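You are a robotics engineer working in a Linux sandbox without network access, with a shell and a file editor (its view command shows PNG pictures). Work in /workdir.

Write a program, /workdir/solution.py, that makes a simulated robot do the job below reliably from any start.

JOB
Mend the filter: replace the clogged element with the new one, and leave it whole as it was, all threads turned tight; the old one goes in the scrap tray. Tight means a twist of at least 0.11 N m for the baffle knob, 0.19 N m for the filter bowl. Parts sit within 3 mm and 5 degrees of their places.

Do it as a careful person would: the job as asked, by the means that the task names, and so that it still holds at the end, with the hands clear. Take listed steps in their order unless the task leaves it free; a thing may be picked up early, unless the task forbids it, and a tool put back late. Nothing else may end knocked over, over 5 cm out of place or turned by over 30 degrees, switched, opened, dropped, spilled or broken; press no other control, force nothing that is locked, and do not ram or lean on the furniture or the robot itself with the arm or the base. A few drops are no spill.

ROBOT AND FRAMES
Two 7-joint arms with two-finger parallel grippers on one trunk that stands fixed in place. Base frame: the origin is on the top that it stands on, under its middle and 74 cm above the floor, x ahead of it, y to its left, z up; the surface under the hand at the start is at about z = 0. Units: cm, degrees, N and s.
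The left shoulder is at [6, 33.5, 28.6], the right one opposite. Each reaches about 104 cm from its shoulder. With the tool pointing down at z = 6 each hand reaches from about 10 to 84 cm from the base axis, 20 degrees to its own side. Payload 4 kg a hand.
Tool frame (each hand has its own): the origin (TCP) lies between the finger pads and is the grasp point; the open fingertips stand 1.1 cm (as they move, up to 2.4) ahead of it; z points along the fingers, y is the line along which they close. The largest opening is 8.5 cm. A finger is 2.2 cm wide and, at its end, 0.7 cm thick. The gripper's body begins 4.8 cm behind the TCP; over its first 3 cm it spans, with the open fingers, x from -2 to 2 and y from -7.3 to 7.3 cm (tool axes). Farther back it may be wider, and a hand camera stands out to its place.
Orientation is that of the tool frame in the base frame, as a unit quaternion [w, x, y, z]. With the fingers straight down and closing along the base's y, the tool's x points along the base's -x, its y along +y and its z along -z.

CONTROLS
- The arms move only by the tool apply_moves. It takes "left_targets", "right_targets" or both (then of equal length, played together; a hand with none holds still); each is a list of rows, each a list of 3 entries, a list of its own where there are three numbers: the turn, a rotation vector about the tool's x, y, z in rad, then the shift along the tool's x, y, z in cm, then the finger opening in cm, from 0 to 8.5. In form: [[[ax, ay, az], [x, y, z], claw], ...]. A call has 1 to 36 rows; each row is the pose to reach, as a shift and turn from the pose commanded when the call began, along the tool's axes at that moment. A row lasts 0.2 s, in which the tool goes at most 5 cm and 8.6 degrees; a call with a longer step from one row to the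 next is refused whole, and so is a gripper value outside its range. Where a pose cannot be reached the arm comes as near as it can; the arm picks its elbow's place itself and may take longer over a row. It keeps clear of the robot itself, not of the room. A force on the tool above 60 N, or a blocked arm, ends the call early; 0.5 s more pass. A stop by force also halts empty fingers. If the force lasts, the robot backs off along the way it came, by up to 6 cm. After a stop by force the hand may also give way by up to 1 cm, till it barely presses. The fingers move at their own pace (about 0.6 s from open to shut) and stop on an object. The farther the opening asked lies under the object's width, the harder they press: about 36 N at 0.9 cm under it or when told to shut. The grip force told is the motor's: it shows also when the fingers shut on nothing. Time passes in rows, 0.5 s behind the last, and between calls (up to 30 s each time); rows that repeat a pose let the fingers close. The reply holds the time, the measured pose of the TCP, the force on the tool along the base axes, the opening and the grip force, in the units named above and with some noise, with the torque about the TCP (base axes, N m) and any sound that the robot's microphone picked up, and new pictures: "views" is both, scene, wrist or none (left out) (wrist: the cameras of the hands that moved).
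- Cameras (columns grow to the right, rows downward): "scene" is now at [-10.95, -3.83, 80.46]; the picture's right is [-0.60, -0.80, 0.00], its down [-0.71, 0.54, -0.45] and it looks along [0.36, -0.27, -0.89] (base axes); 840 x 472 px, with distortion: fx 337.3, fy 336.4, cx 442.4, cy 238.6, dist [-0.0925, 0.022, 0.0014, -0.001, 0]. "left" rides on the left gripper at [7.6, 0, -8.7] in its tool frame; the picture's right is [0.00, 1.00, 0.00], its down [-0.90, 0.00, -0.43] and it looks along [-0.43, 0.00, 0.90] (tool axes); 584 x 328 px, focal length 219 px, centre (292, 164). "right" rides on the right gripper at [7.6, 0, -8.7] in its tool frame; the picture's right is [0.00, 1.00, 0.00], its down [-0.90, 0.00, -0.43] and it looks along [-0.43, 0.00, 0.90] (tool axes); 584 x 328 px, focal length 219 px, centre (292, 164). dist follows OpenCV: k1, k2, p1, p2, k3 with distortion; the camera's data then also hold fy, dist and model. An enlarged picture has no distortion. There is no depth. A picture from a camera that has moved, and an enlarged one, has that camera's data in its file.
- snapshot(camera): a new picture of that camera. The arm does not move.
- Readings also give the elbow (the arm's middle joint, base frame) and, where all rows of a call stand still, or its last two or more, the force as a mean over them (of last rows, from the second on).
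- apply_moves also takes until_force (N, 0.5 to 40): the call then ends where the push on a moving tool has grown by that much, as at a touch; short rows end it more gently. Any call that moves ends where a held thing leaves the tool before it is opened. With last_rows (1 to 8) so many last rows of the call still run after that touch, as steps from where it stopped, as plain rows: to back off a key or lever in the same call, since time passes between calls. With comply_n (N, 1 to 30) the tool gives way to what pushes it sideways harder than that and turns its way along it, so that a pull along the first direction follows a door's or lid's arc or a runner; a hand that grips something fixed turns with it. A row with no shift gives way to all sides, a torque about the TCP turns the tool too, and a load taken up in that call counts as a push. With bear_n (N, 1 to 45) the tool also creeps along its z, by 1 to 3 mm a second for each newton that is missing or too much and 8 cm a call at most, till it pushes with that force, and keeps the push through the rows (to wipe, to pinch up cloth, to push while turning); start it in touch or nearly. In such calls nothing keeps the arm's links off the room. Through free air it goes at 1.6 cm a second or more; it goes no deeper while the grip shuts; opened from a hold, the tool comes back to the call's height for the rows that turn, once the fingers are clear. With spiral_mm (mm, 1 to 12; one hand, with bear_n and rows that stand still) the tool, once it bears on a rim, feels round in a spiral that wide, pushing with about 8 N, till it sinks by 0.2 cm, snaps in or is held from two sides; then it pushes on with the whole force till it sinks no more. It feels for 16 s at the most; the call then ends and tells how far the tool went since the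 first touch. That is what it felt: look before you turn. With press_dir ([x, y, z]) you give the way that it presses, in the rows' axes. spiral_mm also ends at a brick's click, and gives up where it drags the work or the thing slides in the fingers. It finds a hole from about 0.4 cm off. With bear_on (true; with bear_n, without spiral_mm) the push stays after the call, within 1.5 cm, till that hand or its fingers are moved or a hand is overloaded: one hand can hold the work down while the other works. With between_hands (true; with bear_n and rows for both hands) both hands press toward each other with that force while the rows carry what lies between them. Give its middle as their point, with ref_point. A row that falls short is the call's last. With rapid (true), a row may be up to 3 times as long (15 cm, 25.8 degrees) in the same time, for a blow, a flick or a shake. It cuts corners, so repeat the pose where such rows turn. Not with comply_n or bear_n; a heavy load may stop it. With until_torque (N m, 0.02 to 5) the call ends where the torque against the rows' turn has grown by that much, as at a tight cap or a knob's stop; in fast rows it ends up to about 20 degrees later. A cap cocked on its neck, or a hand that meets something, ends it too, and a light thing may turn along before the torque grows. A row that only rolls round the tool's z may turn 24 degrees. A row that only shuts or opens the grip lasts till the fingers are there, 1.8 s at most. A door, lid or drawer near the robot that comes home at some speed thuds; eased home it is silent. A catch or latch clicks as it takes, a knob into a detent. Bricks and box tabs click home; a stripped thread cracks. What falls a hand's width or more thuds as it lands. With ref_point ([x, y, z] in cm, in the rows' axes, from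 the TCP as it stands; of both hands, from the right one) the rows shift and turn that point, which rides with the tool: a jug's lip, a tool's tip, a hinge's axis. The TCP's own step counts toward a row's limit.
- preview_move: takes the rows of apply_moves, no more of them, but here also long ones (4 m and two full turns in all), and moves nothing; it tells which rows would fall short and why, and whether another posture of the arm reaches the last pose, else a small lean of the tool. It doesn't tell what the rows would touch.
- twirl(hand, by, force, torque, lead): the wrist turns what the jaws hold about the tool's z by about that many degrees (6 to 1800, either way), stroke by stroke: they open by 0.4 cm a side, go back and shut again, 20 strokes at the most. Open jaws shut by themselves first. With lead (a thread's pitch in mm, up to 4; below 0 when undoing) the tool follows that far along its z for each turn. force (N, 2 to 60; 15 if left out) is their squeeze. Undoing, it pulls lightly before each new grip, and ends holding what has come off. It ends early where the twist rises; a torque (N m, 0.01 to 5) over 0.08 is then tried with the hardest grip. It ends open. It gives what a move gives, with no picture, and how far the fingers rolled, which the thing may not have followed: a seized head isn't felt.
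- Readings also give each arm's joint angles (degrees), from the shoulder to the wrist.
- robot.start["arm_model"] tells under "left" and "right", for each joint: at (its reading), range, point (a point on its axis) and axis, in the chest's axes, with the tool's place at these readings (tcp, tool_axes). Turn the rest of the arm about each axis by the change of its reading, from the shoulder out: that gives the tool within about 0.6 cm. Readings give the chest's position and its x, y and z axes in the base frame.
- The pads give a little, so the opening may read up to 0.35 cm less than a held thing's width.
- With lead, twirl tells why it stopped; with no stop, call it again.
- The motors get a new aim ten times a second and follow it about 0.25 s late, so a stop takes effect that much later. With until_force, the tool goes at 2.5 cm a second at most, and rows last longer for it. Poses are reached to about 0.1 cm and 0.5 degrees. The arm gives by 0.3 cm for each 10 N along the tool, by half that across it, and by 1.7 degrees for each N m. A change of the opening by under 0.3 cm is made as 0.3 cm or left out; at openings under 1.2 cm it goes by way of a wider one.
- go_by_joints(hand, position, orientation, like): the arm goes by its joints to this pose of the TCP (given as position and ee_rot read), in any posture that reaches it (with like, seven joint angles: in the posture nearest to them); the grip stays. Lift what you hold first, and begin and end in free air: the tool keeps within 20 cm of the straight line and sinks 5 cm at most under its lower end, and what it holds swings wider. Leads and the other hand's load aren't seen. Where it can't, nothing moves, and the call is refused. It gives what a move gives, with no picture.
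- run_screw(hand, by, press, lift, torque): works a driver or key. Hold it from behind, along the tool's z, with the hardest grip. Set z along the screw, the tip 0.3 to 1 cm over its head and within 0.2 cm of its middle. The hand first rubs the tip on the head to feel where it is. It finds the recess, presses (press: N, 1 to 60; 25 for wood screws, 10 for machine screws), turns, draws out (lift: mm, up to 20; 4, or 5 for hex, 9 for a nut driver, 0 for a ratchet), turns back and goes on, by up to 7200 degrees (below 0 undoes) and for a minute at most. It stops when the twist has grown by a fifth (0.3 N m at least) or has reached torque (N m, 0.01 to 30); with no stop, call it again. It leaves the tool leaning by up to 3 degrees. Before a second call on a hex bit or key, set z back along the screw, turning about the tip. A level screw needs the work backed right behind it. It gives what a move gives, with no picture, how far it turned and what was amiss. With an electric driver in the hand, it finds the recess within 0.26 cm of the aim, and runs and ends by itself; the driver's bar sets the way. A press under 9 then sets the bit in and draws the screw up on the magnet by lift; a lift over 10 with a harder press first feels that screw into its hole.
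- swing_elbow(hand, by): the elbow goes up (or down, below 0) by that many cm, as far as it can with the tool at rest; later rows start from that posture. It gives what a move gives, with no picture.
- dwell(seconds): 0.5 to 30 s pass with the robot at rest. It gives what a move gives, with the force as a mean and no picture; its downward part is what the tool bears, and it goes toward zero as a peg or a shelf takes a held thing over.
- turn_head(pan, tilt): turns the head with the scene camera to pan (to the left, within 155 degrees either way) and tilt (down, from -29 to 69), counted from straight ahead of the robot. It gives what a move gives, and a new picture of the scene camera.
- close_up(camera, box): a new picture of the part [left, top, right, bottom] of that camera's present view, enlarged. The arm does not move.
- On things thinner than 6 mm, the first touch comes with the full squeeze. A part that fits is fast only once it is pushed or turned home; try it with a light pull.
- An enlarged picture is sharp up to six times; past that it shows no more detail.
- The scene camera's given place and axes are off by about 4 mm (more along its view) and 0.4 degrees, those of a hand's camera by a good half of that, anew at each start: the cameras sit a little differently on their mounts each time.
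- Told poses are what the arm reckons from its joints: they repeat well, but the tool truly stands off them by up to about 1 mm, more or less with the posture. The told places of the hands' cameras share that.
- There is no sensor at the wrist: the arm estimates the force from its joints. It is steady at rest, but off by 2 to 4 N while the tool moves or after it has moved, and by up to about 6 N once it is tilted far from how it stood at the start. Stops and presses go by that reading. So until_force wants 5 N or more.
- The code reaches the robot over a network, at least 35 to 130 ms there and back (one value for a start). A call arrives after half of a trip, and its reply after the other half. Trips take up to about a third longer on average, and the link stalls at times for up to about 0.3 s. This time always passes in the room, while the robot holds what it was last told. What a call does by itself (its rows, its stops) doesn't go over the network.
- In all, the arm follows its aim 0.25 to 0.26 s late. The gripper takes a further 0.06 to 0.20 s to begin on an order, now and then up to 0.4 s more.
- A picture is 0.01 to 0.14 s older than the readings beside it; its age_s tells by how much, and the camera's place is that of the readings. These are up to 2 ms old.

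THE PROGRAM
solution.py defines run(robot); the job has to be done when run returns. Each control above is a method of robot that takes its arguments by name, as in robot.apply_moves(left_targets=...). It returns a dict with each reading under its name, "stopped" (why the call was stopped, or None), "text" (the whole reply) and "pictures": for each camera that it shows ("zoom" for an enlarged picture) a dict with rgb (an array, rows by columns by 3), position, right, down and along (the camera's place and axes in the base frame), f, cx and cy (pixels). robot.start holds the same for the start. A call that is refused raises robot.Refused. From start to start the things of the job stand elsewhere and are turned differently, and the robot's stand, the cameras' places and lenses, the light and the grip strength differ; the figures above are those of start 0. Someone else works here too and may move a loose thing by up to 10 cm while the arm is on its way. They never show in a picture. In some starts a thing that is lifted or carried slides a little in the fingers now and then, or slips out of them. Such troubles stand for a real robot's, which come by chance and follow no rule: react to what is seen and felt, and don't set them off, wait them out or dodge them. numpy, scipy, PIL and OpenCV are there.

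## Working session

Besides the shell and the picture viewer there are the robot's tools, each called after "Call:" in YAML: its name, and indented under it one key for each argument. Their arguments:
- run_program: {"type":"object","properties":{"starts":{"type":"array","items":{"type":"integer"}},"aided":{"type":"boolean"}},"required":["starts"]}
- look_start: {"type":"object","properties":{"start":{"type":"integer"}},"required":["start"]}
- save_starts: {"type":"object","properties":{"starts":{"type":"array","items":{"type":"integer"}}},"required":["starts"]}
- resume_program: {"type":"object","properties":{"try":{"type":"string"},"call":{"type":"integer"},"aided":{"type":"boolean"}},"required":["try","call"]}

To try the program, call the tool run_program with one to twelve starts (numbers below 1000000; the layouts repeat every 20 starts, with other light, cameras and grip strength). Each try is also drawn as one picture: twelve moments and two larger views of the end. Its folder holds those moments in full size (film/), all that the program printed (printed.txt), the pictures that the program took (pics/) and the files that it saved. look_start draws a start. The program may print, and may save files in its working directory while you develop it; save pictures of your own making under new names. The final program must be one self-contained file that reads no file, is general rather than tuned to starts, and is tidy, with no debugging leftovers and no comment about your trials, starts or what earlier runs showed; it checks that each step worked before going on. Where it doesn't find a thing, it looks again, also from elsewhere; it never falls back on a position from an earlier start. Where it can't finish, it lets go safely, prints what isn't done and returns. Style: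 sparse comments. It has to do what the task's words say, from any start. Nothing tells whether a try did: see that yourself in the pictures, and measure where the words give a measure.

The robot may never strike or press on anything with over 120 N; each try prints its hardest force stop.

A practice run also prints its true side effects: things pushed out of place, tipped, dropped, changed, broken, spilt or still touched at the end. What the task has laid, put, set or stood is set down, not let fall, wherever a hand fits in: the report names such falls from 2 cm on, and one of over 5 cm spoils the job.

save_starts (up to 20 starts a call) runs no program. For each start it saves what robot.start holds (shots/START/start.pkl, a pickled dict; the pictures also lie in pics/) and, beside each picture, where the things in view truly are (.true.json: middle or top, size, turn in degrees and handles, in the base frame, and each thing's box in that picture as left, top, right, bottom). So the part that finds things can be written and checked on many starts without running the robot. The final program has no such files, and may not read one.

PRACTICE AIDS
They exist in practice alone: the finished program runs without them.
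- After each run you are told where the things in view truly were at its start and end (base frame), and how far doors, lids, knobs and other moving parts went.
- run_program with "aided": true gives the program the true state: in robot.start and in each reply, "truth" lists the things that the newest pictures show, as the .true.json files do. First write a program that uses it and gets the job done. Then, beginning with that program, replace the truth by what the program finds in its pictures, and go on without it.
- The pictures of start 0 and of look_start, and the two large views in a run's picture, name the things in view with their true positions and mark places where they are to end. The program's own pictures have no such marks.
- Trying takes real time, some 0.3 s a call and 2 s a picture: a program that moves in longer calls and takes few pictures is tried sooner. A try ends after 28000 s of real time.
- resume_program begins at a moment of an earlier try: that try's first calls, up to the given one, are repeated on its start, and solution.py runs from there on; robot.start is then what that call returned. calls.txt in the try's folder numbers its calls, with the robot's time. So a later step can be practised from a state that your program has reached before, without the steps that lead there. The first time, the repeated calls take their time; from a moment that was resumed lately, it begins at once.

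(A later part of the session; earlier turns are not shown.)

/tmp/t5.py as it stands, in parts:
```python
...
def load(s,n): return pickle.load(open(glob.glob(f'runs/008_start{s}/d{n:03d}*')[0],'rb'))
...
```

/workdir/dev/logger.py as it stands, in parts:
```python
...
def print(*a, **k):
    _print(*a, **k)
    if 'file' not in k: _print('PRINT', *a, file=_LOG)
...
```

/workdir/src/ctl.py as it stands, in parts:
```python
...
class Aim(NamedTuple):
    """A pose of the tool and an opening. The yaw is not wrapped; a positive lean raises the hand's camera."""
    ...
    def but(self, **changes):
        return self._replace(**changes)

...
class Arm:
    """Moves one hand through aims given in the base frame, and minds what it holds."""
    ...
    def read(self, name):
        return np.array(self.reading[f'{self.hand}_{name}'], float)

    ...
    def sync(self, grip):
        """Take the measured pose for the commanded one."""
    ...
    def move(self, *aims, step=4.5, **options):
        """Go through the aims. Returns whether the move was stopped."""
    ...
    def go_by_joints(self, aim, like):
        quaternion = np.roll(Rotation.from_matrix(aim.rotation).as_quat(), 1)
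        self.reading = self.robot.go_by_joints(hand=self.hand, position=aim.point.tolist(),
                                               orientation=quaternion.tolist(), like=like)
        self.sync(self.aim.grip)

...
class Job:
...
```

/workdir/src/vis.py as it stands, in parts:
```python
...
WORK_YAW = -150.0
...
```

```bash
cd /workdir && cat dev/pk.py; python3 dev/pk.py /tmp/s.png 2 700 runs/014_start230/d097.pkl runs/014_start230/d098.pkl runs/014_start230/d101.pkl runs/014_start230/d112.pkl
```

```text
import sys,pickle,numpy as np
from PIL import Image, ImageDraw
def sheet(out,cols,w,items):
    h=int(w*0.565); rows=(len(items)+cols-1)//cols
    W=Image.new('RGB',(cols*w,rows*h))
    for i,(name,rgb) in enumerate(items):
        im=Image.fromarray(rgb); k=min(w/im.width,h/im.height); im=im.resize((int(im.width*k),int(im.height*k)),Image.LANCZOS)
        ImageDraw.Draw(im).text((2,2),name,fill=(255,255,0))
        W.paste(im,((i%cols)*w,(i//cols)*h))
    W.save(out)
if __name__=='__main__':
    sheet(sys.argv[1],int(sys.argv[2]),int(sys.argv[3]),[(f[-40:],pickle.load(open(f,'rb'))['pic']['rgb']) for f in sys.argv[4:]])
```

View /tmp/s.png

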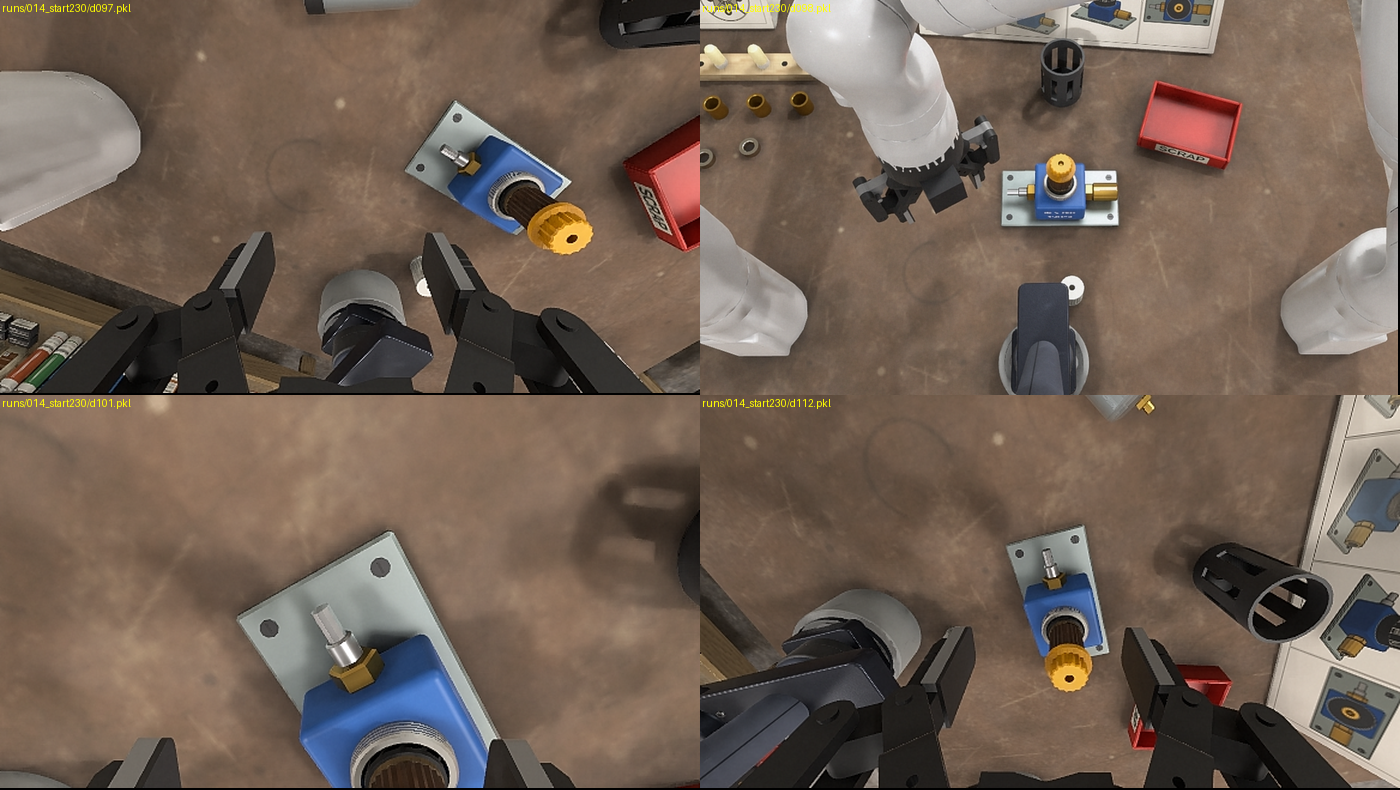

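```bash
cd /workdir && sed -n '196,290p' runs/014_start238/log.txt | grep -v "preview\|TRAY\|snapshot\|survey" | sed 's/  */ /g; s/ j7=\S*//; s/stopped in row.*/STOP/; s/ Tz=\S*//; s/stops so far.*//' | cut -c1-170
```

```text
177 t=273.0 action/travel p=[16. 11.26 9.88] yaw=-60 F=[-0.7 1.2 4.5] w=2.52 g=37.5 
DROP knob [15. 13.] 86.85685458476792
178 t=274.4 _h/action p=[15.95 11.25 9.82] yaw=-60 F=[-1.3 1.3 2.6] w=4.84 g=0.0 
PRINT The knob: it slipped out of the fingers.
179 t=275.6 _h/recover/let_go p=[15.98 11.3 9.8 ] yaw=-60 F=[-1.5 1.3 1.7] w=3.84 g=0.0 
180 t=276.4 _h/recover p=[15.99 11.3 9.79] yaw=-60 F=[-1.7 1.2 1.6] w=3.84 g=0.1 
195 t=280.1 _h/free_wrist/take_posture p=[24.9 11.25 42.05] yaw=-60 F=[0.5 1.3 0.6] w=3.84 g=0.0 
196 t=285.8 _h/free_wrist/take_posture/go_by_joints p=[ 36.02 -14.05 40. ] yaw=-150 F=[-0.5 1.1 -0.5] w=3.84 g=0.0 {'hand': 'right', 'position': [36, -14, 40], 'orientati
200 t=289.6 _loc/locate/travel p=[15.83 11.25 15.96] yaw=-150 F=[ 0. 0.3 -0.5] w=4.84 g=0.0 
 GUESS knob [([25.6, 7.3], 108, 0.72), ([16.7, -7.9], 108, 0.23)] [25.0, 8.0, 1.4]
 GUESS knob [([25.6, 7.3], 108, 0.72), ([16.7, -7.9], 108, 0.23)] [25.0, 8.0, 1.4]
204 t=292.2 locate/examine/travel p=[25.17 8.13 5.96] yaw=-120 F=[-0.7 0.1 -0.4] w=4.84 g=0.1 
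205 close_up pick_up/_loc/locate/examine/close {'camera': 'right', 'box': [226, 114, 357, 257]}
 FIT knob foot=[25.66 7.53 1.73] tilt=108.0 moved=[0.08 0.18 0. ] score=0.56 fill=0.91 err=[0.14 0.07 0.09] ttilt=108 tyaw=24.0
 FIT knob foot=[25.65 7.51 1.73] tilt=108.0 moved=[ 0.17 -0. 0. ] score=0.56 fill=0.91 err=[0.13 0.05 0.09] ttilt=108 tyaw=24.0
 CHOSE (array([25.66, 7.53, 1.73]), 108, 134, 0.56)
208 t=296.2 pick_up/travel p=[24.99 8.28 9.77] yaw=-46 F=[-1. 0.4 0.7] w=5.64 g=0.1 
209 t=297.0 pick_up/reach_down p=[24.99 8.28 9.76] yaw=-46 F=[-0.9 0.5 0.7] w=5.64 g=0.1 
210 t=299.7 pick_up/reach_down/lower p=[25.02 8.37 5.75] yaw=-46 F=[-1.4 0.5 0. ] w=5.64 g=0.2 {'until_force': 6} STOP
211 t=300.5 pick_up/reach_down/lower p=[25. 8.05 6.24] yaw=-46 F=[-1.5 -0.8 -0.9] w=5.64 g=0.2 
212 t=301.7 pick_up/reach_down/lower p=[25. 8.09 5.77] yaw=-46 F=[-0.4 -0.5 0.9] w=5.64 g=0.3 {'until_force': 6} STOP
PRINT The knob: something is in the way of the fingers.
213 t=302.9 _h/recover/let_go p=[25.03 8.15 6.02] yaw=-46 F=[-0.3 0.8 4.2] w=3.84 g=1.1 
214 t=303.9 _h/recover p=[25. 8.09 7.43] yaw=-46 F=[-1.8 -0.9 -0.5] w=3.84 g=0.1 
218 t=307.5 _loc/locate/travel p=[25.21 8.13 15.97] yaw=-120 F=[0.4 0.6 0.3] w=4.84 g=0.0 
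 GUESS new element [([31.8, 21.2], 90, 0.44), ([34.7, 11.0], 90, 0.43), ([16.8, 4.0], 0, 0.38), ([13.1, -9.4], 90, 0.33)] [27.5, 8.7, 1.8]
 GUESS knob [([18.8, 7.7], 108, 0.85), ([16.7, -7.9], 108, 0.24), ([8.8, -12.7], 108, 0.07)] [19.1, 8.3, 1.5]
 GUESS knob [([18.8, 7.7], 108, 0.85), ([16.7, -7.9], 108, 0.24), ([8.8, -12.7], 108, 0.07)] [19.1, 8.3, 1.5]
222 t=310.1 locate/examine/travel p=[19.15 8.36 5.97] yaw=-135 F=[-0.4 -0.6 -0.9] w=4.84 g=0.0 
223 close_up pick_up/_loc/locate/examine/close {'camera': 'right', 'box': [221, 133, 360, 244]}
 FIT knob foot=[18.77 7.81 1.73] tilt=108.0 moved=[-0.05 0.06 0. ] score=0.66 fill=0.99 err=[ 0.19 0.05 -0.01] ttilt=108 tyaw=145.0
 FIT knob foot=[19.37 8.97 1.73] tilt=108.0 moved=[-0.21 -0.09 0. ] score=0.50 fill=0.86 err=[ 0.03 -0.04 -0.01] ttilt=108 tyaw=145.0
 FIT knob foot=[18.44 7.4 0. ] tilt=0.0 moved=[-0.46 -0.7 0. ] score=0.46 fill=0.87 err=[-0.66 -0.9 -0.71] ttilt=108 tyaw=145.0
 FIT knob foot=[18.77 7.81 1.73] tilt=108.0 moved=[-0.05 0.06 0. ] score=0.66 fill=0.99 err=[ 0.19 0.05 -0.01] ttilt=108 tyaw=145.0
 FIT knob foot=[19.37 8.97 1.73] tilt=108.0 moved=[-0.21 -0.09 0. ] score=0.50 fill=0.86 err=[ 0.03 -0.04 -0.01] ttilt=108 tyaw=145.0
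 FIT knob foot=[18.75 7.82 1.6 ] tilt=180.0 moved=[-0.15 0.02 0. ] score=0.46 fill=0.89 err=[-0.35 -0.48 -0.69] ttilt=108 tyaw=145.0
 CHOSE (array([18.77, 7.81, 1.73]), 108, 46, 0.66)
225 t=312.2 pick_up/travel p=[19.06 8.15 9.77] yaw=-133 F=[-2.2 1.1 -0.2] w=5.64 g=0.1 
226 t=313.0 pick_up/reach_down p=[19.05 8.14 9.75] yaw=-133 F=[-2.3 1.1 -0.2] w=5.64 g=0.0 
227 t=316.4 pick_up/reach_down/lower p=[18.98 8.05 2.74] yaw=-133 F=[-0.8 0.7 -0.2] w=5.64 g=0.0 {'until_force': 6} 
228 t=317.6 _h/pick_up/grasp p=[19. 8.05 2.76] yaw=-133 F=[-0.7 0.7 0. ] w=3.36 g=44.1 
229 t=318.8 _h/pick_up p=[19.03 8.07 5.77] yaw=-133 F=[ 0.7 -0.2 -1.7] w=3.36 g=43.9 
230 close_up _h/pick_up/inspect_load/close {'camera': 'right', 'box': [239, 152, 342, 248]}
 FIT knob foot=[18.78 7.8 4.72] tilt=107.5 moved=[-0.02 -0.02 -0.02] score=0.80 fill=1.00 err=[ 0.2 0.05 -0.02] ttilt=108 tyaw=145.0
234 t=321.6 park/set_down/travel p=[14.26 12.65 6.37] yaw=-150 F=[-0.8 -0.5 -0.1] w=3.36 g=44.1 
235 close_up action/park/set_down/inspect_load/close {'camera': 'right', 'box': [240, 160, 342, 248]}
 FIT knob foot=[14.21 12.66 5.25] tilt=90.3 moved=[-0.05 0.02 -0.03] score=0.78 fill=1.00 err=[0.2 0.05 0.05] ttilt=91 tyaw=121.0
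236 t=322.9 action/park/set_down p=[14.26 12.64 6.32] yaw=-150 F=[-0.9 -0.5 -0.3] w=3.36 g=44.3 
237 t=326.6 action/park/set_down/lower p=[14.29 12.58 2.86] yaw=-150 F=[ 0.4 -0.5 -0.1] w=3.36 g=43.5 {'until_force': 5} STOP
238 t=328.0 action/park/set_down/let_go p=[14.3 12.57 2.86] yaw=-150 F=[ 0.6 0.3 -0.2] w=4.52 g=0.1 
239 t=329.2 action/park/set_down p=[14.27 12.56 6.03] yaw=-150 F=[ 1. 0.4 -0.6] w=4.52 g=0.0 
241 t=330.5 park/examine/travel p=[15. 13.04 5.97] yaw=-150 F=[-0.6 1.1 0. ] w=4.8 g=0.1 
242 close_up action/park/examine/close {'camera': 'right', 'box': [229, 146, 355, 242]}
 CHOSE None
244 t=332.8 _loc/locate/travel p=[15. 12.96 15.98] yaw=-150 F=[-1.3 0. 0.2] w=4.8 g=0.1 
 GUESS new element [([28.0, 8.4], 0, 0.89), ([16.8, 4.0], 0, 0.38), ([13.1, -9.4], 90, 0.33), ([13.1, 1.8], 90, 0.28)] [27.5, 8.7, 1.8]
 GUESS knob [([18.7, 13.3], 108, 0.83), ([16.7, -7.9], 108, 0.2), ([12.0, -13.2], 108, 0.16)] [17.8, 13.6, 0.8]
 GUESS knob [([18.7, 13.3], 108, 0.83), ([16.7, -7.9], 108, 0.2), ([12.0, -13.2], 108, 0.16)] [17.8, 13.6, 0.8]
248 t=335.1 locate/examine/travel p=[17.95 13.6 5.92] yaw=-150 F=[-0.3 0. 0.3] w=4.8 g=0.0 
249 close_up park/_loc/locate/examine/close {'camera': 'right', 'box': [218, 110, 354, 252]}
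 FIT knob foot=[18.19 13.79 1.73] tilt=108.0 moved=[-0.52 0.45 0. ] score=0.50 fill=0.91 err=[-0.36 0.19 0.69] ttilt=180 tyaw=111.0
 FIT knob foot=[18.15 13.82 1.73] tilt=108.0 moved=[ 0.87 -0.04 0. ] score=0.56 fill=0.96 err=[1.1 0.21 0.69] ttilt=180 tyaw=111.0
 FIT knob foot=[17.54 13.36 0. ] tilt=0.0 moved=[0.14 0.06 0. ] score=0.53 fill=1.00 err=[-0.26 -0.24 -0.01] ttilt=180 tyaw=111.0
 FIT knob foot=[18.19 13.79 1.73] tilt=108.0 moved=[-0.22 0.15 0. ] score=0.50 fill=0.91 err=[-0.36 0.19 0.69] ttilt=180 tyaw=111.0
 FIT knob foot=[18.15 13.82 1.73] tilt=108.0 moved=[ 1.17 -0.34 0. ] score=0.56 fill=0.96 err=[1.1 0.21 0.69] ttilt=180 tyaw=111.0
 FIT knob foot=[18.05 13.69 1.6 ] tilt=180.0 moved=[0.05 0.09 0. ] score=0.83 fill=1.00 err=[0.25 0.09 0.01] ttilt=180 tyaw=111.0
 CHOSE (array([18.05, 13.69, 1.6 ]), 180, 0, 0.83)
== clogged element scrap stroke [-257.64 62.36] axis [16.04 -1.94] shift [-0.16 0.08 0.16]
```

```bash
cd /workdir && sed -n '440,680p' runs/014_start238/log.txt | grep  "CHOSE\|PRINT\|inspect\|FIT knob.*\|lower" | grep -A1 "CHOSE\|PRINT\|inspect\|lower" | grep -v "^--\|close_up" | sed 's/  */ /g; s/ j7=\S*//; s/stopped in row.*/STOP/; s/ Tz=\S*//; s/stops so far.*//; s/moved=\[[^]]*\]//' | cut -c1-150 | head -60
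```

```text
 CHOSE (array([18.01, 13.67, 1.6 ]), 180, 0, 0.83)
389 t=486.7 pick_up/reach_down/lower p=[17.03 13.62 2.66] yaw=-0 F=[-1.7 -0.7 0.3] w=5.64 g=0.0 {'until_force': 6} 
 FIT knob foot=[18.03 13.71 4.48] tilt=179.1  score=0.78 fill=0.86 err=[ 0.25 0.01 -0.11] ttilt=180 tyaw=111.0
 FIT knob foot=[ 29.5 -10.5 5.47] tilt=90.2  score=0.68 fill=0.99 err=[0.04 0.06 0.17] ttilt=90 tyaw=45.0
399 t=499.1 action/park/set_down/lower p=[ 30.36 -11.33 2.53] yaw=-45 F=[0.4 1.5 1.3] w=3.32 g=43.7 {'until_force': 5} STOP
 FIT knob foot=[26.41 -8.12 0. ] tilt=0.0  score=0.46 fill=0.88 err=[-2.59 1.88 -0.91] ttilt=90 tyaw=45.0
 CHOSE (array([26.96, -7.89, 1.6 ]), 180, 0, 0.8)
 FIT knob foot=[26.97 -7.87 1.6 ] tilt=180.0  score=0.83 fill=1.00 err=[-2.03 2.13 -0.89] ttilt=90 tyaw=45.0
 CHOSE (array([26.97, -7.87, 1.6 ]), 180, 0, 0.83)
PRINT The knob: it was askew in the fingers.
 FIT knob foot=[26.64 -8.28 0. ] tilt=0.0  score=0.49 fill=1.00 err=[-2.36 1.72 -0.91] ttilt=90 tyaw=45.0
 CHOSE (array([27. , -7.84, 1.6 ]), 180, 0, 0.84)
422 t=522.3 pick_up/reach_down/lower p=[27.42 -8.66 2.77] yaw=120 F=[ 0.1 1.8 -0.5] w=5.6 g=0.0 {'until_force': 6} 
 FIT knob foot=[26.94 -7.88 4.57] tilt=179.5  score=0.78 fill=0.93 err=[ 0.04 -0.07 -0.12] ttilt=180 tyaw=74.0
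 FIT knob foot=[14.21 13. 5.21] tilt=90.4  score=0.75 fill=1.00 err=[ 0.1 0. -0.19] ttilt=90 tyaw=90.0
433 t=537.8 action/park/set_down/lower p=[13.1 12.98 2.45] yaw=180 F=[-1. 0.9 2.4] w=3.28 g=43.8 {'until_force': 5} STOP
 FIT knob foot=[17.98 12.34 1.73] tilt=108.0  score=0.46 fill=1.00 err=[ 2.33 -0.67 -0.21] ttilt=90 tyaw=90.0
 CHOSE (array([17.7 , 12.24, 1.6 ]), 180, 0, 0.83)
 FIT knob foot=[17.7 12.2 1.6] tilt=180.0  score=0.84 fill=1.00 err=[ 2.8 -0.8 -0.89] ttilt=90 tyaw=90.0
 CHOSE (array([17.7, 12.2, 1.6]), 180, 0, 0.84)
PRINT The knob: it was askew in the fingers.
 FIT knob foot=[17.27 11.76 0. ] tilt=0.0  score=0.53 fill=1.00 err=[ 2.37 -1.24 -0.91] ttilt=90 tyaw=90.0
 CHOSE (array([17.72, 12.19, 1.6 ]), 180, 0, 0.83)
456 t=558.3 pick_up/reach_down/lower p=[18.57 12.21 2.77] yaw=-180 F=[-0.5 0.7 0.4] w=5.68 g=0.1 {'until_force': 6} 
 FIT knob foot=[17.71 12.18 4.52] tilt=180.0  score=0.81 fill=0.86 err=[ 0.11 -0.02 -0.07] ttilt=180 tyaw=122.0
 FIT knob foot=[14.23 12.86 5.13] tilt=89.8  score=0.78 fill=1.00 err=[ 0.09 -0.03 -0.07] ttilt=90 tyaw=105.0
466 t=571.3 action/park/set_down/lower p=[13.05 12.49 2.53] yaw=-165 F=[-1.1 1. 2.8] w=3.4 g=43.6 {'until_force': 5} STOP
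 FIT knob foot=[18.04 13.4 1.73] tilt=108.0  score=0.45 fill=0.82 err=[-0.51 -0.07 0.69] ttilt=180 tyaw=128.0
 CHOSE (array([18.04, 13.4 , 1.73]), 108, 177, 0.45)
 FIT knob foot=[18.05 13.58 1.73] tilt=108.0  score=0.54 fill=0.91 err=[-0.47 -0.1 0.69] ttilt=180 tyaw=128.0
 CHOSE (array([17.96, 13.49, 1.6 ]), 180, 0, 0.84)
PRINT The knob: it was askew in the fingers.
 FIT knob foot=[18.02 13.63 1.73] tilt=108.0  score=0.48 fill=0.93 err=[0.88 0.49 0.69] ttilt=180 tyaw=128.0
 CHOSE (array([17.92, 13.48, 1.6 ]), 180, 0, 0.83)
494 t=595.8 pick_up/reach_down/lower p=[16.86 13.47 2.68] yaw=-0 F=[-1.8 0.2 0.6] w=5.64 g=0.0 {'until_force': 6} 
 FIT knob foot=[18.08 13.55 4.52] tilt=179.1  score=0.78 fill=0.88 err=[ 0.3 0.05 -0.17] ttilt=180 tyaw=129.0
 FIT knob foot=[ 29.41 -10.45 5.19] tilt=90.5  score=0.70 fill=0.99 err=[-0.04 0.11 -0.11] ttilt=90 tyaw=45.0
504 t=608.3 action/park/set_down/lower p=[ 30.33 -11.36 2.68] yaw=-45 F=[0.8 1.6 1. ] w=3.36 g=43.4 {'until_force': 5} STOP
 FIT knob foot=[26.72 -7.92 0. ] tilt=0.0  score=0.47 fill=0.95 err=[-2.18 2.08 -0.91] ttilt=90 tyaw=46.0
 CHOSE (array([27.26, -7.7 , 1.6 ]), 180, 0, 0.79)
 FIT knob foot=[27.24 -7.66 1.6 ] tilt=180.0  score=0.83 fill=1.00 err=[-1.66 2.34 -0.89] ttilt=90 tyaw=46.0
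 CHOSE (array([27.24, -7.66, 1.6 ]), 180, 0, 0.83)
PRINT The knob: it was askew in the fingers.
 FIT knob foot=[27.76 -7.36 1.73] tilt=108.0  score=0.47 fill=1.00 err=[-1.86 2.42 -0.21] ttilt=90 tyaw=46.0
 CHOSE (array([27.26, -7.64, 1.6 ]), 180, 0, 0.84)
527 t=632.0 pick_up/reach_down/lower p=[27.72 -8.43 2.76] yaw=120 F=[0. 1.1 0.7] w=5.64 g=0.1 {'until_force': 6} 
 FIT knob foot=[27.13 -7.62 4.44] tilt=179.5  score=0.79 fill=0.95 err=[ 0.02 0.09 -0.15] ttilt=180 tyaw=70.0
 FIT knob foot=[14.32 13.07 5.32] tilt=90.6  score=0.76 fill=1.00 err=[ 0.11 -0.03 -0.18] ttilt=90 tyaw=90.0
538 t=645.8 action/park/set_down/lower p=[13.13 13.08 2.46] yaw=180 F=[-2.1 1. 3.1] w=3.32 g=43.4 {'until_force': 5} STOP
 FIT knob foot=[17.86 13.53 1.73] tilt=108.0  score=0.47 fill=0.93 err=[-0.49 0.07 0.69] ttilt=180 tyaw=144.0
 CHOSE (array([17.7 , 13.48, 1.6 ]), 180, 0, 0.59)
 FIT knob foot=[17.77 13.56 1.6 ] tilt=180.0  score=0.83 fill=1.00 err=[0.17 0.06 0.01] ttilt=180 tyaw=144.0
 CHOSE (array([17.77, 13.56, 1.6 ]), 180, 0, 0.83)
PRINT The knob: it was askew in the fingers.
```

```bash
cd /workdir && sed -n '260,323p' runs/014_start205/log.txt | grep -v "preview\|TRAY\|snapshot\|survey" | sed 's/  */ /g; s/ j7=\S*//; s/stopped in row.*/STOP/; s/ Tz=\S*//; s/stops so far.*//' | cut -c1-170 | tail -32; cat runs/014_start205/printed.txt | tail -3; ls runs/014_start205 | grep -v pkl
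```

```text
 FIT clogged element foot=[26.15 3.62 1.4 ] tilt=90.0 moved=[-0.03 -0.74 0. ] score=0.55 fill=0.51 err=[ 0.06 -0.03 0. ] ttilt=90 tyaw=-50.0
 FIT clogged element foot=[23.39 1.31 1.4 ] tilt=90.0 moved=[0.27 0.17 0. ] score=0.55 fill=0.49 err=[ 0.07 -0.04 0. ] ttilt=90 tyaw=-50.0
 FIT clogged element foot=[26.15 3.62 1.4 ] tilt=90.0 moved=[0.27 0.16 0. ] score=0.55 fill=0.51 err=[ 0.06 -0.03 0. ] ttilt=90 tyaw=-50.0
 CHOSE (array([23.39, 1.31, 1.4 ]), 90, 40, 0.55)
257 t=372.0 pick_up/travel p=[24.59 2.18 9.68] yaw=-140 F=[ 1.1 0.6 -0.6] w=5.02 g=0.0 
258 t=372.9 pick_up/reach_down p=[24.58 2.22 9.69] yaw=-140 F=[ 1. 0.7 -0.5] w=5.02 g=0.1 
259 t=375.7 pick_up/reach_down/lower p=[24.56 2.19 5.05] yaw=-140 F=[0.9 0. 3.1] w=5.02 g=0.3 {'until_force': 6} STOP
260 t=376.6 pick_up/reach_down/lower p=[24.59 2.24 5.57] yaw=-140 F=[ 0.8 -0.4 0.9] w=5.02 g=0.0 
261 t=377.8 pick_up/reach_down/lower p=[24.58 2.26 5.06] yaw=-140 F=[-0.4 -0.4 0.4] w=5.02 g=0.1 {'until_force': 6} STOP
PRINT The clogged element: something is in the way of the fingers.
262 t=379.3 _h/recover/let_go p=[24.6 2.3 5.08] yaw=-140 F=[-0.1 -0.2 0.4] w=3.99 g=0.0 
263 t=380.5 _h/recover p=[24.52 2.34 9.47] yaw=-140 F=[ 0.8 0.1 -0.3] w=3.99 g=0.1 
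267 t=383.9 _loc/locate/travel p=[24.74 2.53 15.97] yaw=165 F=[-0.7 -1.3 0.2] w=5.02 g=0.0 
 GUESS clogged element [([23.5, 2.6], 90, 0.49), ([36.7, -22.6], 90, 0.2), ([19.2, -38.8], 0, 0.17), ([18.4, -7.6], 0, 0.11)] [24.7, 2.5, 1.4]
 GUESS clogged element [([23.5, 2.6], 90, 0.49), ([36.7, -22.6], 90, 0.2), ([19.2, -38.8], 0, 0.17), ([18.4, -7.6], 0, 0.11)] [24.7, 2.5, 1.4]
271 t=386.1 locate/examine/travel p=[25.15 3.28 7.96] yaw=165 F=[-0.7 -0.7 1. ] w=5.02 g=0.0 
272 close_up pick_up/_loc/locate/examine/close {'camera': 'right', 'box': [224, 100, 358, 235]}
 CHOSE (array([23.15, 1.12, 1.4 ]), 90, 40, 0.43)
274 t=388.1 locate/examine/travel p=[24.54 2.33 7.97] yaw=165 F=[0. 1.2 1.2] w=5.02 g=0.0 
275 close_up pick_up/_loc/locate/examine/close {'camera': 'right', 'box': [227, 99, 361, 232]}
 FIT clogged element foot=[23.41 1.32 1.4 ] tilt=90.0 moved=[0.26 0.21 0. ] score=0.51 fill=0.46 err=[ 0.08 -0.01 0. ] ttilt=90 tyaw=-50.0
 FIT clogged element foot=[26.16 3.65 1.4 ] tilt=90.0 moved=[0.24 0.23 0. ] score=0.51 fill=0.48 err=[ 0.08 -0. 0. ] ttilt=90 tyaw=-50.0
 FIT clogged element foot=[23.41 1.32 1.4 ] tilt=90.0 moved=[ 0.26 -0.09 0. ] score=0.51 fill=0.46 err=[ 0.08 -0.01 0. ] ttilt=90 tyaw=-50.0
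 FIT clogged element foot=[26.15 3.65 1.4 ] tilt=90.0 moved=[ 0.24 -0.07 0. ] score=0.51 fill=0.47 err=[ 0.08 -0. 0. ] ttilt=90 tyaw=-50.0
 CHOSE (array([23.41, 1.32, 1.4 ]), 90, 40, 0.51)
277 t=391.6 pick_up/travel p=[24.48 2.29 9.74] yaw=-140 F=[-0.1 -0.7 -0.4] w=5.02 g=0.0 
278 t=392.5 pick_up/reach_down p=[24.48 2.28 9.73] yaw=-140 F=[ 0. -0.6 -0.5] w=5.02 g=0.1 
279 t=395.5 pick_up/reach_down/lower p=[24.53 2.38 4.98] yaw=-140 F=[ 0.8 1.2 -0.5] w=5.02 g=0.0 {'until_force': 6} STOP
280 t=396.3 pick_up/reach_down/lower p=[24.66 2.23 5.43] yaw=-140 F=[ 0.3 0.4 -1.1] w=5.02 g=0.1 
281 t=397.6 pick_up/reach_down/lower p=[24.69 2.37 4.93] yaw=-140 F=[ 0.1 0.8 -0.3] w=5.02 g=0.0 {'until_force': 6} STOP
PRINT The clogged element: something is in the way of the fingers.
282 t=398.9 _h/recover/let_go p=[24.56 2.26 4.92] yaw=-140 F=[ 0.4 0.2 -0.5] w=3.99 g=0.2 
The clogged element: something is in the way of the fingers.
The filter is mended.
time 1056.5
calls.txt
film
film.png
log.txt
pics
printed.txt
solution.py
```

```bash
cd /workdir && grep "j7=" runs/014_start234/log.txt | awk '{ if ($1>=395 && $1<=480) print }' | sed 's/  */ /g; s/ F=.*//' | cut -c1-130 | head -70; ls shots | head -3; python3 - <<'E'
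import json,glob,numpy as np
for s in range(20):
    f=glob.glob(f'shots/{s}/pics/*scene*.true.json')
    if not f: continue
    T={}
    for g in glob.glob(f'shots/{s}/pics/*.true.json'):
        d=json.load(open(g)); d=d if isinstance(d,list) else d.get('things',d)
        for t in d: T[t['name']]=t
    if s==0: print({k:(v.get('centre') or v.get('top'),v.get('size')) for k,v in T.items()})
    c=lambda n: np.array((T[n].get('centre') or T[n].get('top'))[:2]) if n in T else np.full(2,np.nan)
    print(s,c('bowl guard'),T.get('bowl guard',{}).get('yaw'),c('new element'),round(float(np.linalg.norm(c('new element')-c('bowl guard'))),1),end=' | ')
E
```

```text
395 t=538.6 _h/pick_up/grasp p=[37.41 -1.3 3.74] yaw=-135 j7=-114,-45,-144,105,-38,43,36
396 t=539.8 _h/pick_up p=[37.33 -1.3 6.8 ] yaw=-135 j7=-113,-42,-142,104,-34,46,34
403 t=545.3 action/travel p=[32.14 -0.35 7.69] yaw=-90 j7=-147,-41,-159,137,-101,56,170
404 t=546.7 _h/action p=[32.09 -0.34 7.68] yaw=-90 j7=-147,-41,-159,137,-101,57,170
405 t=548.0 _h/recover/let_go p=[32.09 -0.34 7.68] yaw=-90 j7=-146,-41,-158,137,-101,58,170
406 t=549.0 _h/recover p=[32.11 -0.39 9.53] yaw=-90 j7=-143,-38,-153,137,-97,59,165
412 t=552.8 _loc/locate/travel p=[32.18 -0.37 16.02] yaw=-120 j7=-88,-42,-110,103,-43,67,53
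416 t=556.4 locate/examine/travel p=[32.03 0.36 8.1 ] yaw=-135 j7=-90,-51,-113,107,-54,62,46
419 t=560.4 pick_up/travel p=[32.22 1.33 9.73] yaw=-92 j7=-93,-66,-120,73,-26,90,57
420 t=561.2 pick_up/reach_down p=[32.22 1.35 9.75] yaw=-92 j7=-93,-66,-120,73,-26,90,57
421 t=564.7 pick_up/reach_down/lower p=[32.2 1.36 2.7 ] yaw=-92 j7=-94,-71,-124,74,-29,84,55
422 t=566.1 _h/pick_up/grasp p=[32.21 1.38 2.71] yaw=-92 j7=-94,-71,-124,74,-29,84,55
423 t=567.5 _h/pick_up p=[32.2 1.36 5.76] yaw=-92 j7=-94,-68,-122,74,-27,86,56
431 t=573.8 park/set_down/travel p=[ 36.95 -20.02 7.13] yaw=0 j7=-164,-44,-174,99,-10,67,175
433 t=575.0 action/park/set_down p=[ 36.94 -20.02 7.12] yaw=0 j7=-164,-44,-174,99,-10,67,175
434 t=579.0 action/park/set_down/lower p=[ 36.94 -20.06 3.65] yaw=0 j7=-164,-48,-175,99,-10,63,176
435 t=580.4 action/park/set_down/let_go p=[ 36.93 -19.95 3.65] yaw=0 j7=-164,-48,-175,99,-10,63,176
436 t=581.6 action/park/set_down p=[ 36.93 -20.02 8.06] yaw=0 j7=-164,-43,-176,99,-9,68,174
439 t=585.4 park/examine/travel p=[ 36.02 -19.98 7.98] yaw=-90 j7=-128,-31,-136,126,-37,37,109
442 t=589.8 park/examine/travel p=[ 37.81 -20.15 7.99] yaw=165 j7=-116,-45,-111,122,-55,54,22
444 t=591.6 _h/recover/let_go p=[ 37.82 -20.14 8.01] yaw=165 j7=-116,-45,-111,122,-55,54,22
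445 t=592.6 _h/recover p=[ 37.81 -20.15 9.51] yaw=165 j7=-114,-43,-109,122,-52,55,21
449 t=594.6 _loc/locate/travel p=[ 37.82 -20.18 16. ] yaw=165 j7=-108,-38,-100,117,-42,63,13
453 t=597.1 locate/examine/travel p=[ 37.59 -20.42 8.03] yaw=165 j7=-116,-45,-111,123,-55,54,23
455 t=598.5 pick_up/reach_down p=[ 37.77 -20.18 8.02] yaw=165 j7=-116,-45,-111,122,-55,54,23
456 t=600.9 pick_up/reach_down/lower p=[ 37.85 -20.21 3.75] yaw=165 j7=-120,-49,-117,124,-63,50,28
457 t=602.3 _h/pick_up/grasp p=[ 37.84 -20.21 3.76] yaw=165 j7=-120,-49,-117,124,-63,49,28
458 t=603.5 _h/pick_up p=[ 37.78 -20.18 6.79] yaw=165 j7=-117,-46,-113,123,-57,53,24
462 t=606.9 mount/put_on/travel p=[ 21.05 -11.91 17.06] yaw=-150 j7=-63,-24,-94,128,-30,55,18
464 t=608.5 action/mount/put_on p=[ 21.03 -12.01 15.12] yaw=-150 j7=-67,-26,-98,131,-34,51,21
465 t=609.4 action/mount/put_on p=[ 21.02 -11.8 15.07] yaw=-150 j7=-67,-26,-98,131,-34,51,21
466 t=611.1 action/mount/put_on/lower p=[ 21.09 -11.84 14.38] yaw=-150 j7=-69,-26,-100,131,-35,50,22
467 t=612.0 action/mount/put_on/lower p=[ 20.83 -11.76 14.91] yaw=-150 j7=-67,-26,-98,131,-34,51,21
468 t=613.5 action/mount/put_on/lower p=[ 20.93 -11.74 14.45] yaw=-150 j7=-68,-26,-99,131,-35,50,22
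469 t=620.3 action/mount/put_on p=[ 21.03 -11.94 9.75] yaw=-150 j7=-79,-32,-110,135,-46,44,33
470 t=621.5 action/mount/put_on/lower p=[ 21.05 -11.92 9.75] yaw=-150 j7=-79,-32,-110,135,-46,44,33
471 t=622.7 action/mount/let_go p=[ 21.05 -11.93 9.75] yaw=-150 j7=-79,-32,-110,135,-46,44,33
472 t=623.9 mount/height_on_filter/travel p=[ 20.95 -11.95 14.11] yaw=-150 j7=-68,-27,-99,132,-36,49,23
477 t=627.6 _loc/locate/travel p=[21.07 4.1 15.96] yaw=135 j7=-68,-43,-104,107,-45,68,-66
0
1
10
{'new element': ([40.1, 0.9, 1.8], [2.8, 2.8, 3.6]), 'filter bowl': ([26.0, -2.0, 9.2], [4.9, 4.9, 9.2]), 'bowl guard': ([26.0, -2.0, 8.8], [5.7, 5.7, 8.4]), 'scrap tray': ([12.7, -3.9, 0.4], [10.4, 7.4]), 'leaflet': ([57.7, -5.3, 13.3], [42.0, 19.3, 26.5]), 'push-in bulb': ([45.5, 44.7, 3.2], [1.7, 1.7, 5.0]), 'socket sleeve': ([39.1, 38.6, 1.3], [2.4, 2.4, 2.5]), 'spacer ring': ([33.2, 39.1, 0.5], [2.5, 2.5, 0.9])}
0 [26. -2.] -90.0 [40.1  0.9] 14.4 | 1 [21.  3.] -90.0 [28.8  5.7] 8.3 | 2 [21.  3.] -90.0 [12.1 15.9] 15.7 | 3 [21. -7.] -90.0 [31.6 -1.5] 11.9 | 4 [21.  3.] -90.0 [31.2 11.6] 13.3 | 5 [26. -7.] -90.0 [36.7  1.1] 13.4 | 6 [26. -7.] -90.0 [12.  -1.5] 15.0 | 7 [26. -2.] -90.0 [ 23.1 -14.9] 13.2 | 8 [26. -2.] -90.0 [29.1 10.8] 13.2 | 9 [21. -2.] -90.0 [29.   9.7] 14.2 | 10 [21. -2.] -90.0 [ 8.5 -3.3] 12.6 | 11 [26. -2.] -90.0 [17.7 10.1] 14.7 | 12 [26. -2.] -90.0 [8.4 6.9] 19.7 | 13 [21.  3.] -90.0 [31.2  6. ] 10.6 | 14 [ 21. -12.] -90.0 [30.2 -2.9] 12.9 | 15 [21.  3.] -90.0 [29.7 -1.6] 9.8 | 16 [26. -2.] -90.0 [32.7  5.6] 10.1 | 17 [26. -2.] -90.0 [26.2 10.1] 12.1 | 18 [16. -2.] -90.0 [27.9  9.4] 16.5 | 19 [21.  3.] -90.0 [30.1 15.2] 15.2 | 
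```

```bash
cd /workdir && grep "j7=" runs/014_start234/log.txt | sed 's/  */ /g; s/ F=.*//' | awk '{split($NF,a,/[=,]/); s=(a[3]<0); if (s!=p) {print prev; print $0; print "--"}; p=s; prev=$0}' | cut -c1-140; for f in runs/01[0-4]_*/log.txt; do echo -n "$f $(grep -c 'go_by_joints' $f) neg: "; grep -c "j7=-\?[0-9]*,-[1-9][0-9]," $f; done; cat > dev/e9.py <<'E'


def run(robot):
    job = Job(robot); arm = job.arm; arm.aim = arm.aim.but(grip=1.6)
    def show(tag): print(tag, arm.position, round(arm.aim.yaw), arm.read('joint angles'), arm.read('elbow'))
    show('start')
    like = [10, 10, -30, 90, 8, 80, -20]
    def attempt(tag, aim, like):
        try: arm.go_by_joints(aim, like); show(tag + ' ok'); return True
        except robot.Refused as e: print(tag, 'refused', e)
    home = Aim(36, -14, 40, WORK_YAW, 0, 1.6)
    arm.move(home); show('rows to home')
    if attempt('same pose', home, like): return
    arm.reading = robot.swing_elbow(hand='right', by=20); arm.sync(1.6); show('swung'); print(arm.reading['text'][-200:])
    if attempt('after swing', home, like): return
    for p in ((36, -14, 45), (40, -25, 42), (45, -26, 36)):
        arm.move(home.but(x=p[0], y=p[1], z=p[2])); show('rows')
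        if attempt(str(p), home, like): return
E
cat src/vis.py src/ctl.py dev/e9.py > solution.py; grep -n "take_posture\|^49[3-7]" runs/014_start234/calls.txt | head; sed -n '494,498p' runs/014_start234/calls.txt | cut -c1-150
```

```text
4 t=14.6 prepare/face_bench p=[ 35.99 -13.97 39.97] yaw=-150 j7=2,8,-35,83,4,91,-7
6 t=17.9 prepare p=[ 20.4 -11.64 31.99] yaw=120 j7=6,-8,-42,109,-5,77,-107
--
6 t=17.9 prepare p=[ 20.4 -11.64 31.99] yaw=120 j7=6,-8,-42,109,-5,77,-107
8 t=20.0 prepare/calibrate p=[ 20.84 -12.44 17.44] yaw=120 j7=12,8,-46,130,8,46,-123
--
329 t=452.6 locate/examine/travel p=[23.77 1.4 7.97] yaw=135 j7=42,34,-28,115,26,38,-132
331 t=455.9 _loc/locate/travel p=[ 21.01 -11.8 30.03] yaw=120 j7=20,-5,-31,112,-3,73,-110
--
331 t=455.9 _loc/locate/travel p=[ 21.01 -11.8 30.03] yaw=120 j7=20,-5,-31,112,-3,73,-110
335 t=459.6 locate/examine/travel p=[23.98 1.22 7.94] yaw=135 j7=41,34,-29,115,26,38,-133
--
338 t=461.5 locate/examine/travel p=[23.72 1.42 7.98] yaw=135 j7=42,34,-29,115,26,38,-133
340 t=468.2 _loc/locate/travel p=[ 21. -11.78 30.04] yaw=-60 j7=0,-7,-48,112,-5,73,74
--
340 t=468.2 _loc/locate/travel p=[ 21. -11.78 30.04] yaw=-60 j7=0,-7,-48,112,-5,73,74
344 t=475.2 locate/examine/travel p=[24. 1.13 7.95] yaw=135 j7=41,34,-30,115,27,38,-133
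--
387 t=527.9 _loc/locate/travel p=[ 21.16 -12.01 30.02] yaw=120 j7=-68,7,-124,112,6,73,-119
391 t=533.8 locate/examine/travel p=[37.34 -1.23 7.9 ] yaw=-134 j7=-113,-41,-142,103,-33,48,33
--
runs/012_start200/log.txt 1 neg: 0
runs/012_start201/log.txt 1 neg: 0
runs/012_start203/log.txt 1 neg: 0
runs/012_start206/log.txt 1 neg: 0
runs/012_start207/log.txt 1 neg: 0
runs/012_start217/log.txt 1 neg: 0
runs/013_start210/log.txt 1 neg: 0
runs/013_start214/log.txt 1 neg: 0
runs/013_start215/log.txt 1 neg: 0
runs/013_start218/log.txt 1 neg: 0
runs/014_start205/log.txt 3 neg: 2
runs/014_start230/log.txt 1 neg: 2
runs/014_start234/log.txt 4 neg: 56
runs/014_start238/log.txt 2 neg: 2
493:493 636.9 s preview_move
494:494 637.0 s preview_move
495:495 637.1 s preview_move
496:496 639.7 s apply_moves
497:497 641.1 s apply_moves
494 637.0 s preview_move
495 637.1 s preview_move
496 639.7 s apply_moves
497 641.1 s apply_moves
498 641.2 s close_up
```

Call:
resume_program:
  try: "014_start234"
  call: 496

```text
start 234: the program crashed; ended at 640 s after 0 calls; force stops 0; side effects: trap baffle is still touched; picture: runs/015_start234/film.png
truly, at the start (base frame, cm): new element middle [30.2, -2.9, 1.8], turned 152.0 degrees; filter bowl middle [21.0, -12.0, 9.2], turned -90.0 degrees; bowl guard middle [21.0, -12.0, 8.8], turned -90.0 degrees; clogged element middle [21.0, -12.0, 7.8], turned -90.0 degrees; scrap tray top [26.4, -27.6, 0.4], turned -69.0 degrees; leaflet middle [51.3, -23.0, 13.3], turned -98.0 degrees
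truly, at the end (base frame, cm): swirl ring middle [21.0, -12.0, 5.3], turned -90.0 degrees; new element middle [21.0, -12.0, 7.8], turned -76.0 degrees; baffle knob middle [25.1, 2.8, 40.1], turned 159.0 degrees; filter bowl middle [15.6, 13.4, 4.6], turned -75.0 degrees; bowl guard middle [36.0, -9.9, 4.2], turned 136.0 degrees; clogged element middle [24.7, 0.5, 1.4], turned -36.0 degrees; scrap tray top [26.4, -27.6, 0.4], turned -69.0 degrees; push-in bulb middle [40.5, 40.5, 3.2], turned -90.0 degrees; push-in bulb middle [40.5, 34.7, 3.2], turned -90.0 degrees; leaflet middle [56.9, 50.0, 13.3], turned -90.0 degrees; socket sleeve middle [33.5, 40.2, 1.3], turned -90.0 degrees; push-in bulb middle [40.5, 28.9, 3.2], turned -90.0 degrees; pendant stem middle [29.0, 52.0, 11.6], turned -90.0 degrees; socket sleeve middle [33.8, 34.4, 1.3], turned -90.0 degrees; spacer ring middle [25.5, 40.5, 0.5], turned -90.0 degrees; socket sleeve middle [34.1, 28.6, 1.3], turned -90.0 degrees
Traceback (most recent call last):
  File "solution.py", line 1224, in run
    job = Job(robot); arm = job.arm; arm.aim = arm.aim.but(grip=1.6)
  File "solution.py", line 711, in __init__
    self.eyes = Eyes(self.arm)
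                ~~~~^^^^^^^^^^
  File "solution.py", line 592, in __init__
    self.first_picture, self.first_tool = self.robot.start['pictures'][arm.hand], (arm.position, arm.rotation)
                                          ~~~~~~~~~~~~~~~~~~~~~~~~~~~~^^^^^^^^^^
KeyError: 'right'
```

```bash
cd /workdir && sed -i 's/job = Job(robot); arm = job.arm;/arm = Arm(robot, "right");/' dev/e9.py && cat src/vis.py src/ctl.py dev/e9.py > solution.py
```

```text
(no output)
```

Call:
resume_program:
  try: "014_start234"
  call: 496

```text
start 234: the program ran to its end; ended at 649 s after 10 calls; force stops 0; side effects: trap baffle is still touched; picture: runs/016_start234/film.png
truly, at the start (base frame, cm): new element middle [30.2, -2.9, 1.8], turned 152.0 degrees; filter bowl middle [21.0, -12.0, 9.2], turned -90.0 degrees; bowl guard middle [21.0, -12.0, 8.8], turned -90.0 degrees; clogged element middle [21.0, -12.0, 7.8], turned -90.0 degrees; scrap tray top [26.4, -27.6, 0.4], turned -69.0 degrees; leaflet middle [51.3, -23.0, 13.3], turned -98.0 degrees
truly, at the end (base frame, cm): swirl ring middle [21.0, -12.0, 5.3], turned -90.0 degrees; new element middle [21.0, -12.0, 7.8], turned -76.0 degrees; baffle knob middle [45.1, -26.0, 34.0], turned -125.0 degrees; filter bowl middle [15.6, 13.4, 4.6], turned -75.0 degrees; bowl guard middle [36.0, -9.9, 4.2], turned 136.0 degrees; clogged element middle [24.7, 0.5, 1.4], turned -36.0 degrees; scrap tray top [26.4, -27.6, 0.4], turned -69.0 degrees; leaflet middle [51.6, -23.3, 13.3], turned -99.0 degrees; push-in bulb middle [40.5, 40.5, 3.2], turned -90.0 degrees; push-in bulb middle [40.5, 34.7, 3.2], turned -90.0 degrees; leaflet middle [56.9, 50.0, 13.3], turned -90.0 degrees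; scrap tray middle [26.4, -27.6, 1.4], turned -69.0 degrees; socket sleeve middle [33.5, 40.2, 1.3], turned -90.0 degrees; push-in bulb middle [40.5, 28.9, 3.2], turned -90.0 degrees; pendant stem middle [29.0, 52.0, 11.6], turned -90.0 degrees; socket sleeve middle [33.8, 34.4, 1.3], turned -90.0 degrees
start [24.99  2.87 42.07] -225 [ -74.9  -26.6 -100.5   69.6  -26.9  103.4  -78.5] [ -0.28 -14.6   65.89]
rows to home [ 35.94 -14.    39.88] -150 [ -99.4  -11.8 -115.2   82.5  -10.7   92.4   13. ] [  6.11 -23.69  69.61]
same pose refused it found no way there; nothing moved
swung [ 35.95 -13.97  39.87] -150 [-113.3   -8.4 -134.8   82.7   -5.9   91.4    7.7] [  7.1  -26.28  70.09]
nd out of reach, approached as far as the arm can: row 1
chest position: [0.0, -0.01, 28.58]
chest axes: [[1.0, 0.0, 0.0], [0.0, 1.0, 0.0], [0.0, 0.0, 1.0]]
head pan, tilt: [0.0, 65.9]
stops so far: 1
after swing refused it found no way there; nothing moved
rows [ 36.03 -14.01  45.03] -150 [-113.5   -9.5 -132.5   72.4   -7.1  101.2    9.4] [  7.51 -25.61  70.02]
(36, -14, 45) refused it found no way there; nothing moved
rows [ 40.05 -25.01  42.01] -150 [-126.2   -8.7 -126.8   79.3   -7.    95.4   28.5] [  8.8  -26.51  70.1 ]
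(40, -25, 42) refused it found no way there; nothing moved
rows [ 45.05 -26.    35.99] -150 [-135.3  -16.7 -128.3   82.6  -13.    87.    36.7] [ 13.81 -23.11  68.8 ]
(45, -26, 36) refused it found no way there; nothing moved
```

```bash
cd /workdir && cat > dev/e9.py <<'E'


def run(robot):
    arm = Arm(robot, 'right'); arm.aim = arm.aim.but(grip=1.6)
    def show(tag): print(tag, arm.position, round(arm.aim.yaw), arm.read('joint angles'), arm.read('elbow'))
    like = [10, 10, -30, 90, 8, 80, -20]
    def attempt(tag, aim, like):
        try: arm.go_by_joints(aim, like); show(tag + ' ok'); return True
        except robot.Refused as e: print(tag, 'refused', e)
    home = Aim(36, -14, 40, WORK_YAW, 0, 1.6)
    attempt('near, own like', arm.aim.but(x=28), arm.read('joint angles').tolist())
    attempt('home, own like', home, arm.read('joint angles').tolist())
    near = home.but(x=24, y=-16, z=38)
    attempt('near, like', near, like)
    attempt('near, like2', near, [20, -8, -30, 100, -5, 80, -20])
    arm.move(near); show('rows near')
    arm.reading = robot.swing_elbow(hand='right', by=20); arm.sync(1.6); show('swung')
    arm.move(home); show('rows home')
    attempt('home, like', home, like)
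E
cat src/vis.py src/ctl.py dev/e9.py > solution.py
```

```text
(no output)
```

Call:
resume_program:
  try: "014_start234"
  call: 496

```text
start 234: the program ran to its end; ended at 654 s after 8 calls; force stops 0; side effects: trap baffle is still touched; picture: runs/017_start234/film.png
truly, at the start (base frame, cm): new element middle [30.2, -2.9, 1.8], turned 152.0 degrees; filter bowl middle [21.0, -12.0, 9.2], turned -90.0 degrees; bowl guard middle [21.0, -12.0, 8.8], turned -90.0 degrees; clogged element middle [21.0, -12.0, 7.8], turned -90.0 degrees; scrap tray top [26.4, -27.6, 0.4], turned -69.0 degrees; leaflet middle [51.3, -23.0, 13.3], turned -98.0 degrees
truly, at the end (base frame, cm): swirl ring middle [21.0, -12.0, 5.3], turned -90.0 degrees; new element middle [21.0, -12.0, 7.8], turned -76.0 degrees; baffle knob middle [36.0, -14.0, 38.0], turned -126.0 degrees; filter bowl middle [15.6, 13.4, 4.6], turned -75.0 degrees; bowl guard middle [36.0, -9.9, 4.2], turned 136.0 degrees; clogged element middle [24.7, 0.5, 1.4], turned -36.0 degrees; scrap tray top [26.4, -27.6, 0.4], turned -69.0 degrees; leaflet middle [51.6, -23.3, 13.3], turned -99.0 degrees; push-in bulb middle [40.5, 40.5, 3.2], turned -90.0 degrees; push-in bulb middle [40.5, 34.7, 3.2], turned -90.0 degrees; leaflet middle [56.9, 50.0, 13.3], turned -90.0 degrees; socket sleeve middle [33.5, 40.2, 1.3], turned -90.0 degrees; push-in bulb middle [40.5, 28.9, 3.2], turned -90.0 degrees; pendant stem middle [29.0, 52.0, 11.6], turned -90.0 degrees; socket sleeve middle [33.8, 34.4, 1.3], turned -90.0 degrees; spacer ring middle [25.5, 40.5, 0.5], turned -90.0 degrees
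near, own like ok [27.97  2.79 42.08] -225 [ -82.4  -27.1 -105.    67.   -26.9  103.7  -76.3] [  2.11 -13.6   65.81]
home, own like refused it found no way there; nothing moved
near, like ok [ 23.99 -16.04  37.97] -150 [ 28.   -9.  -11.9 100.9  -2.   88.   -9.8] [  0.28 -36.6   70.09]
near, like2 ok [ 23.98 -16.05  37.98] -150 [ 19.   -9.3 -19.  100.8  -3.2  88.1  -7.7] [ -0.4  -35.79  70.1 ]
rows near [ 24.09 -15.95  38.03] -150 [ 19.1  -9.2 -19.2 100.6  -2.9  88.   -8.1] [ -0.3  -35.81  70.1 ]
swung [ 24.04 -15.97  38.02] -150 [ 19.1  -9.3 -19.2 100.7  -2.9  87.9  -8.1] [ -0.39 -35.81  70.1 ]
rows home [ 35.91 -13.99  39.99] -150 [ 17.6   6.2 -16.9  83.2   1.9  90.9  -4.4] [ 10.3  -32.21  70.39]
home, like ok [ 35.92 -13.99  39.99] -150 [  3.2   7.5 -34.   82.7   4.3  91.   -7. ] [ 11.22 -33.41  70.31]
```

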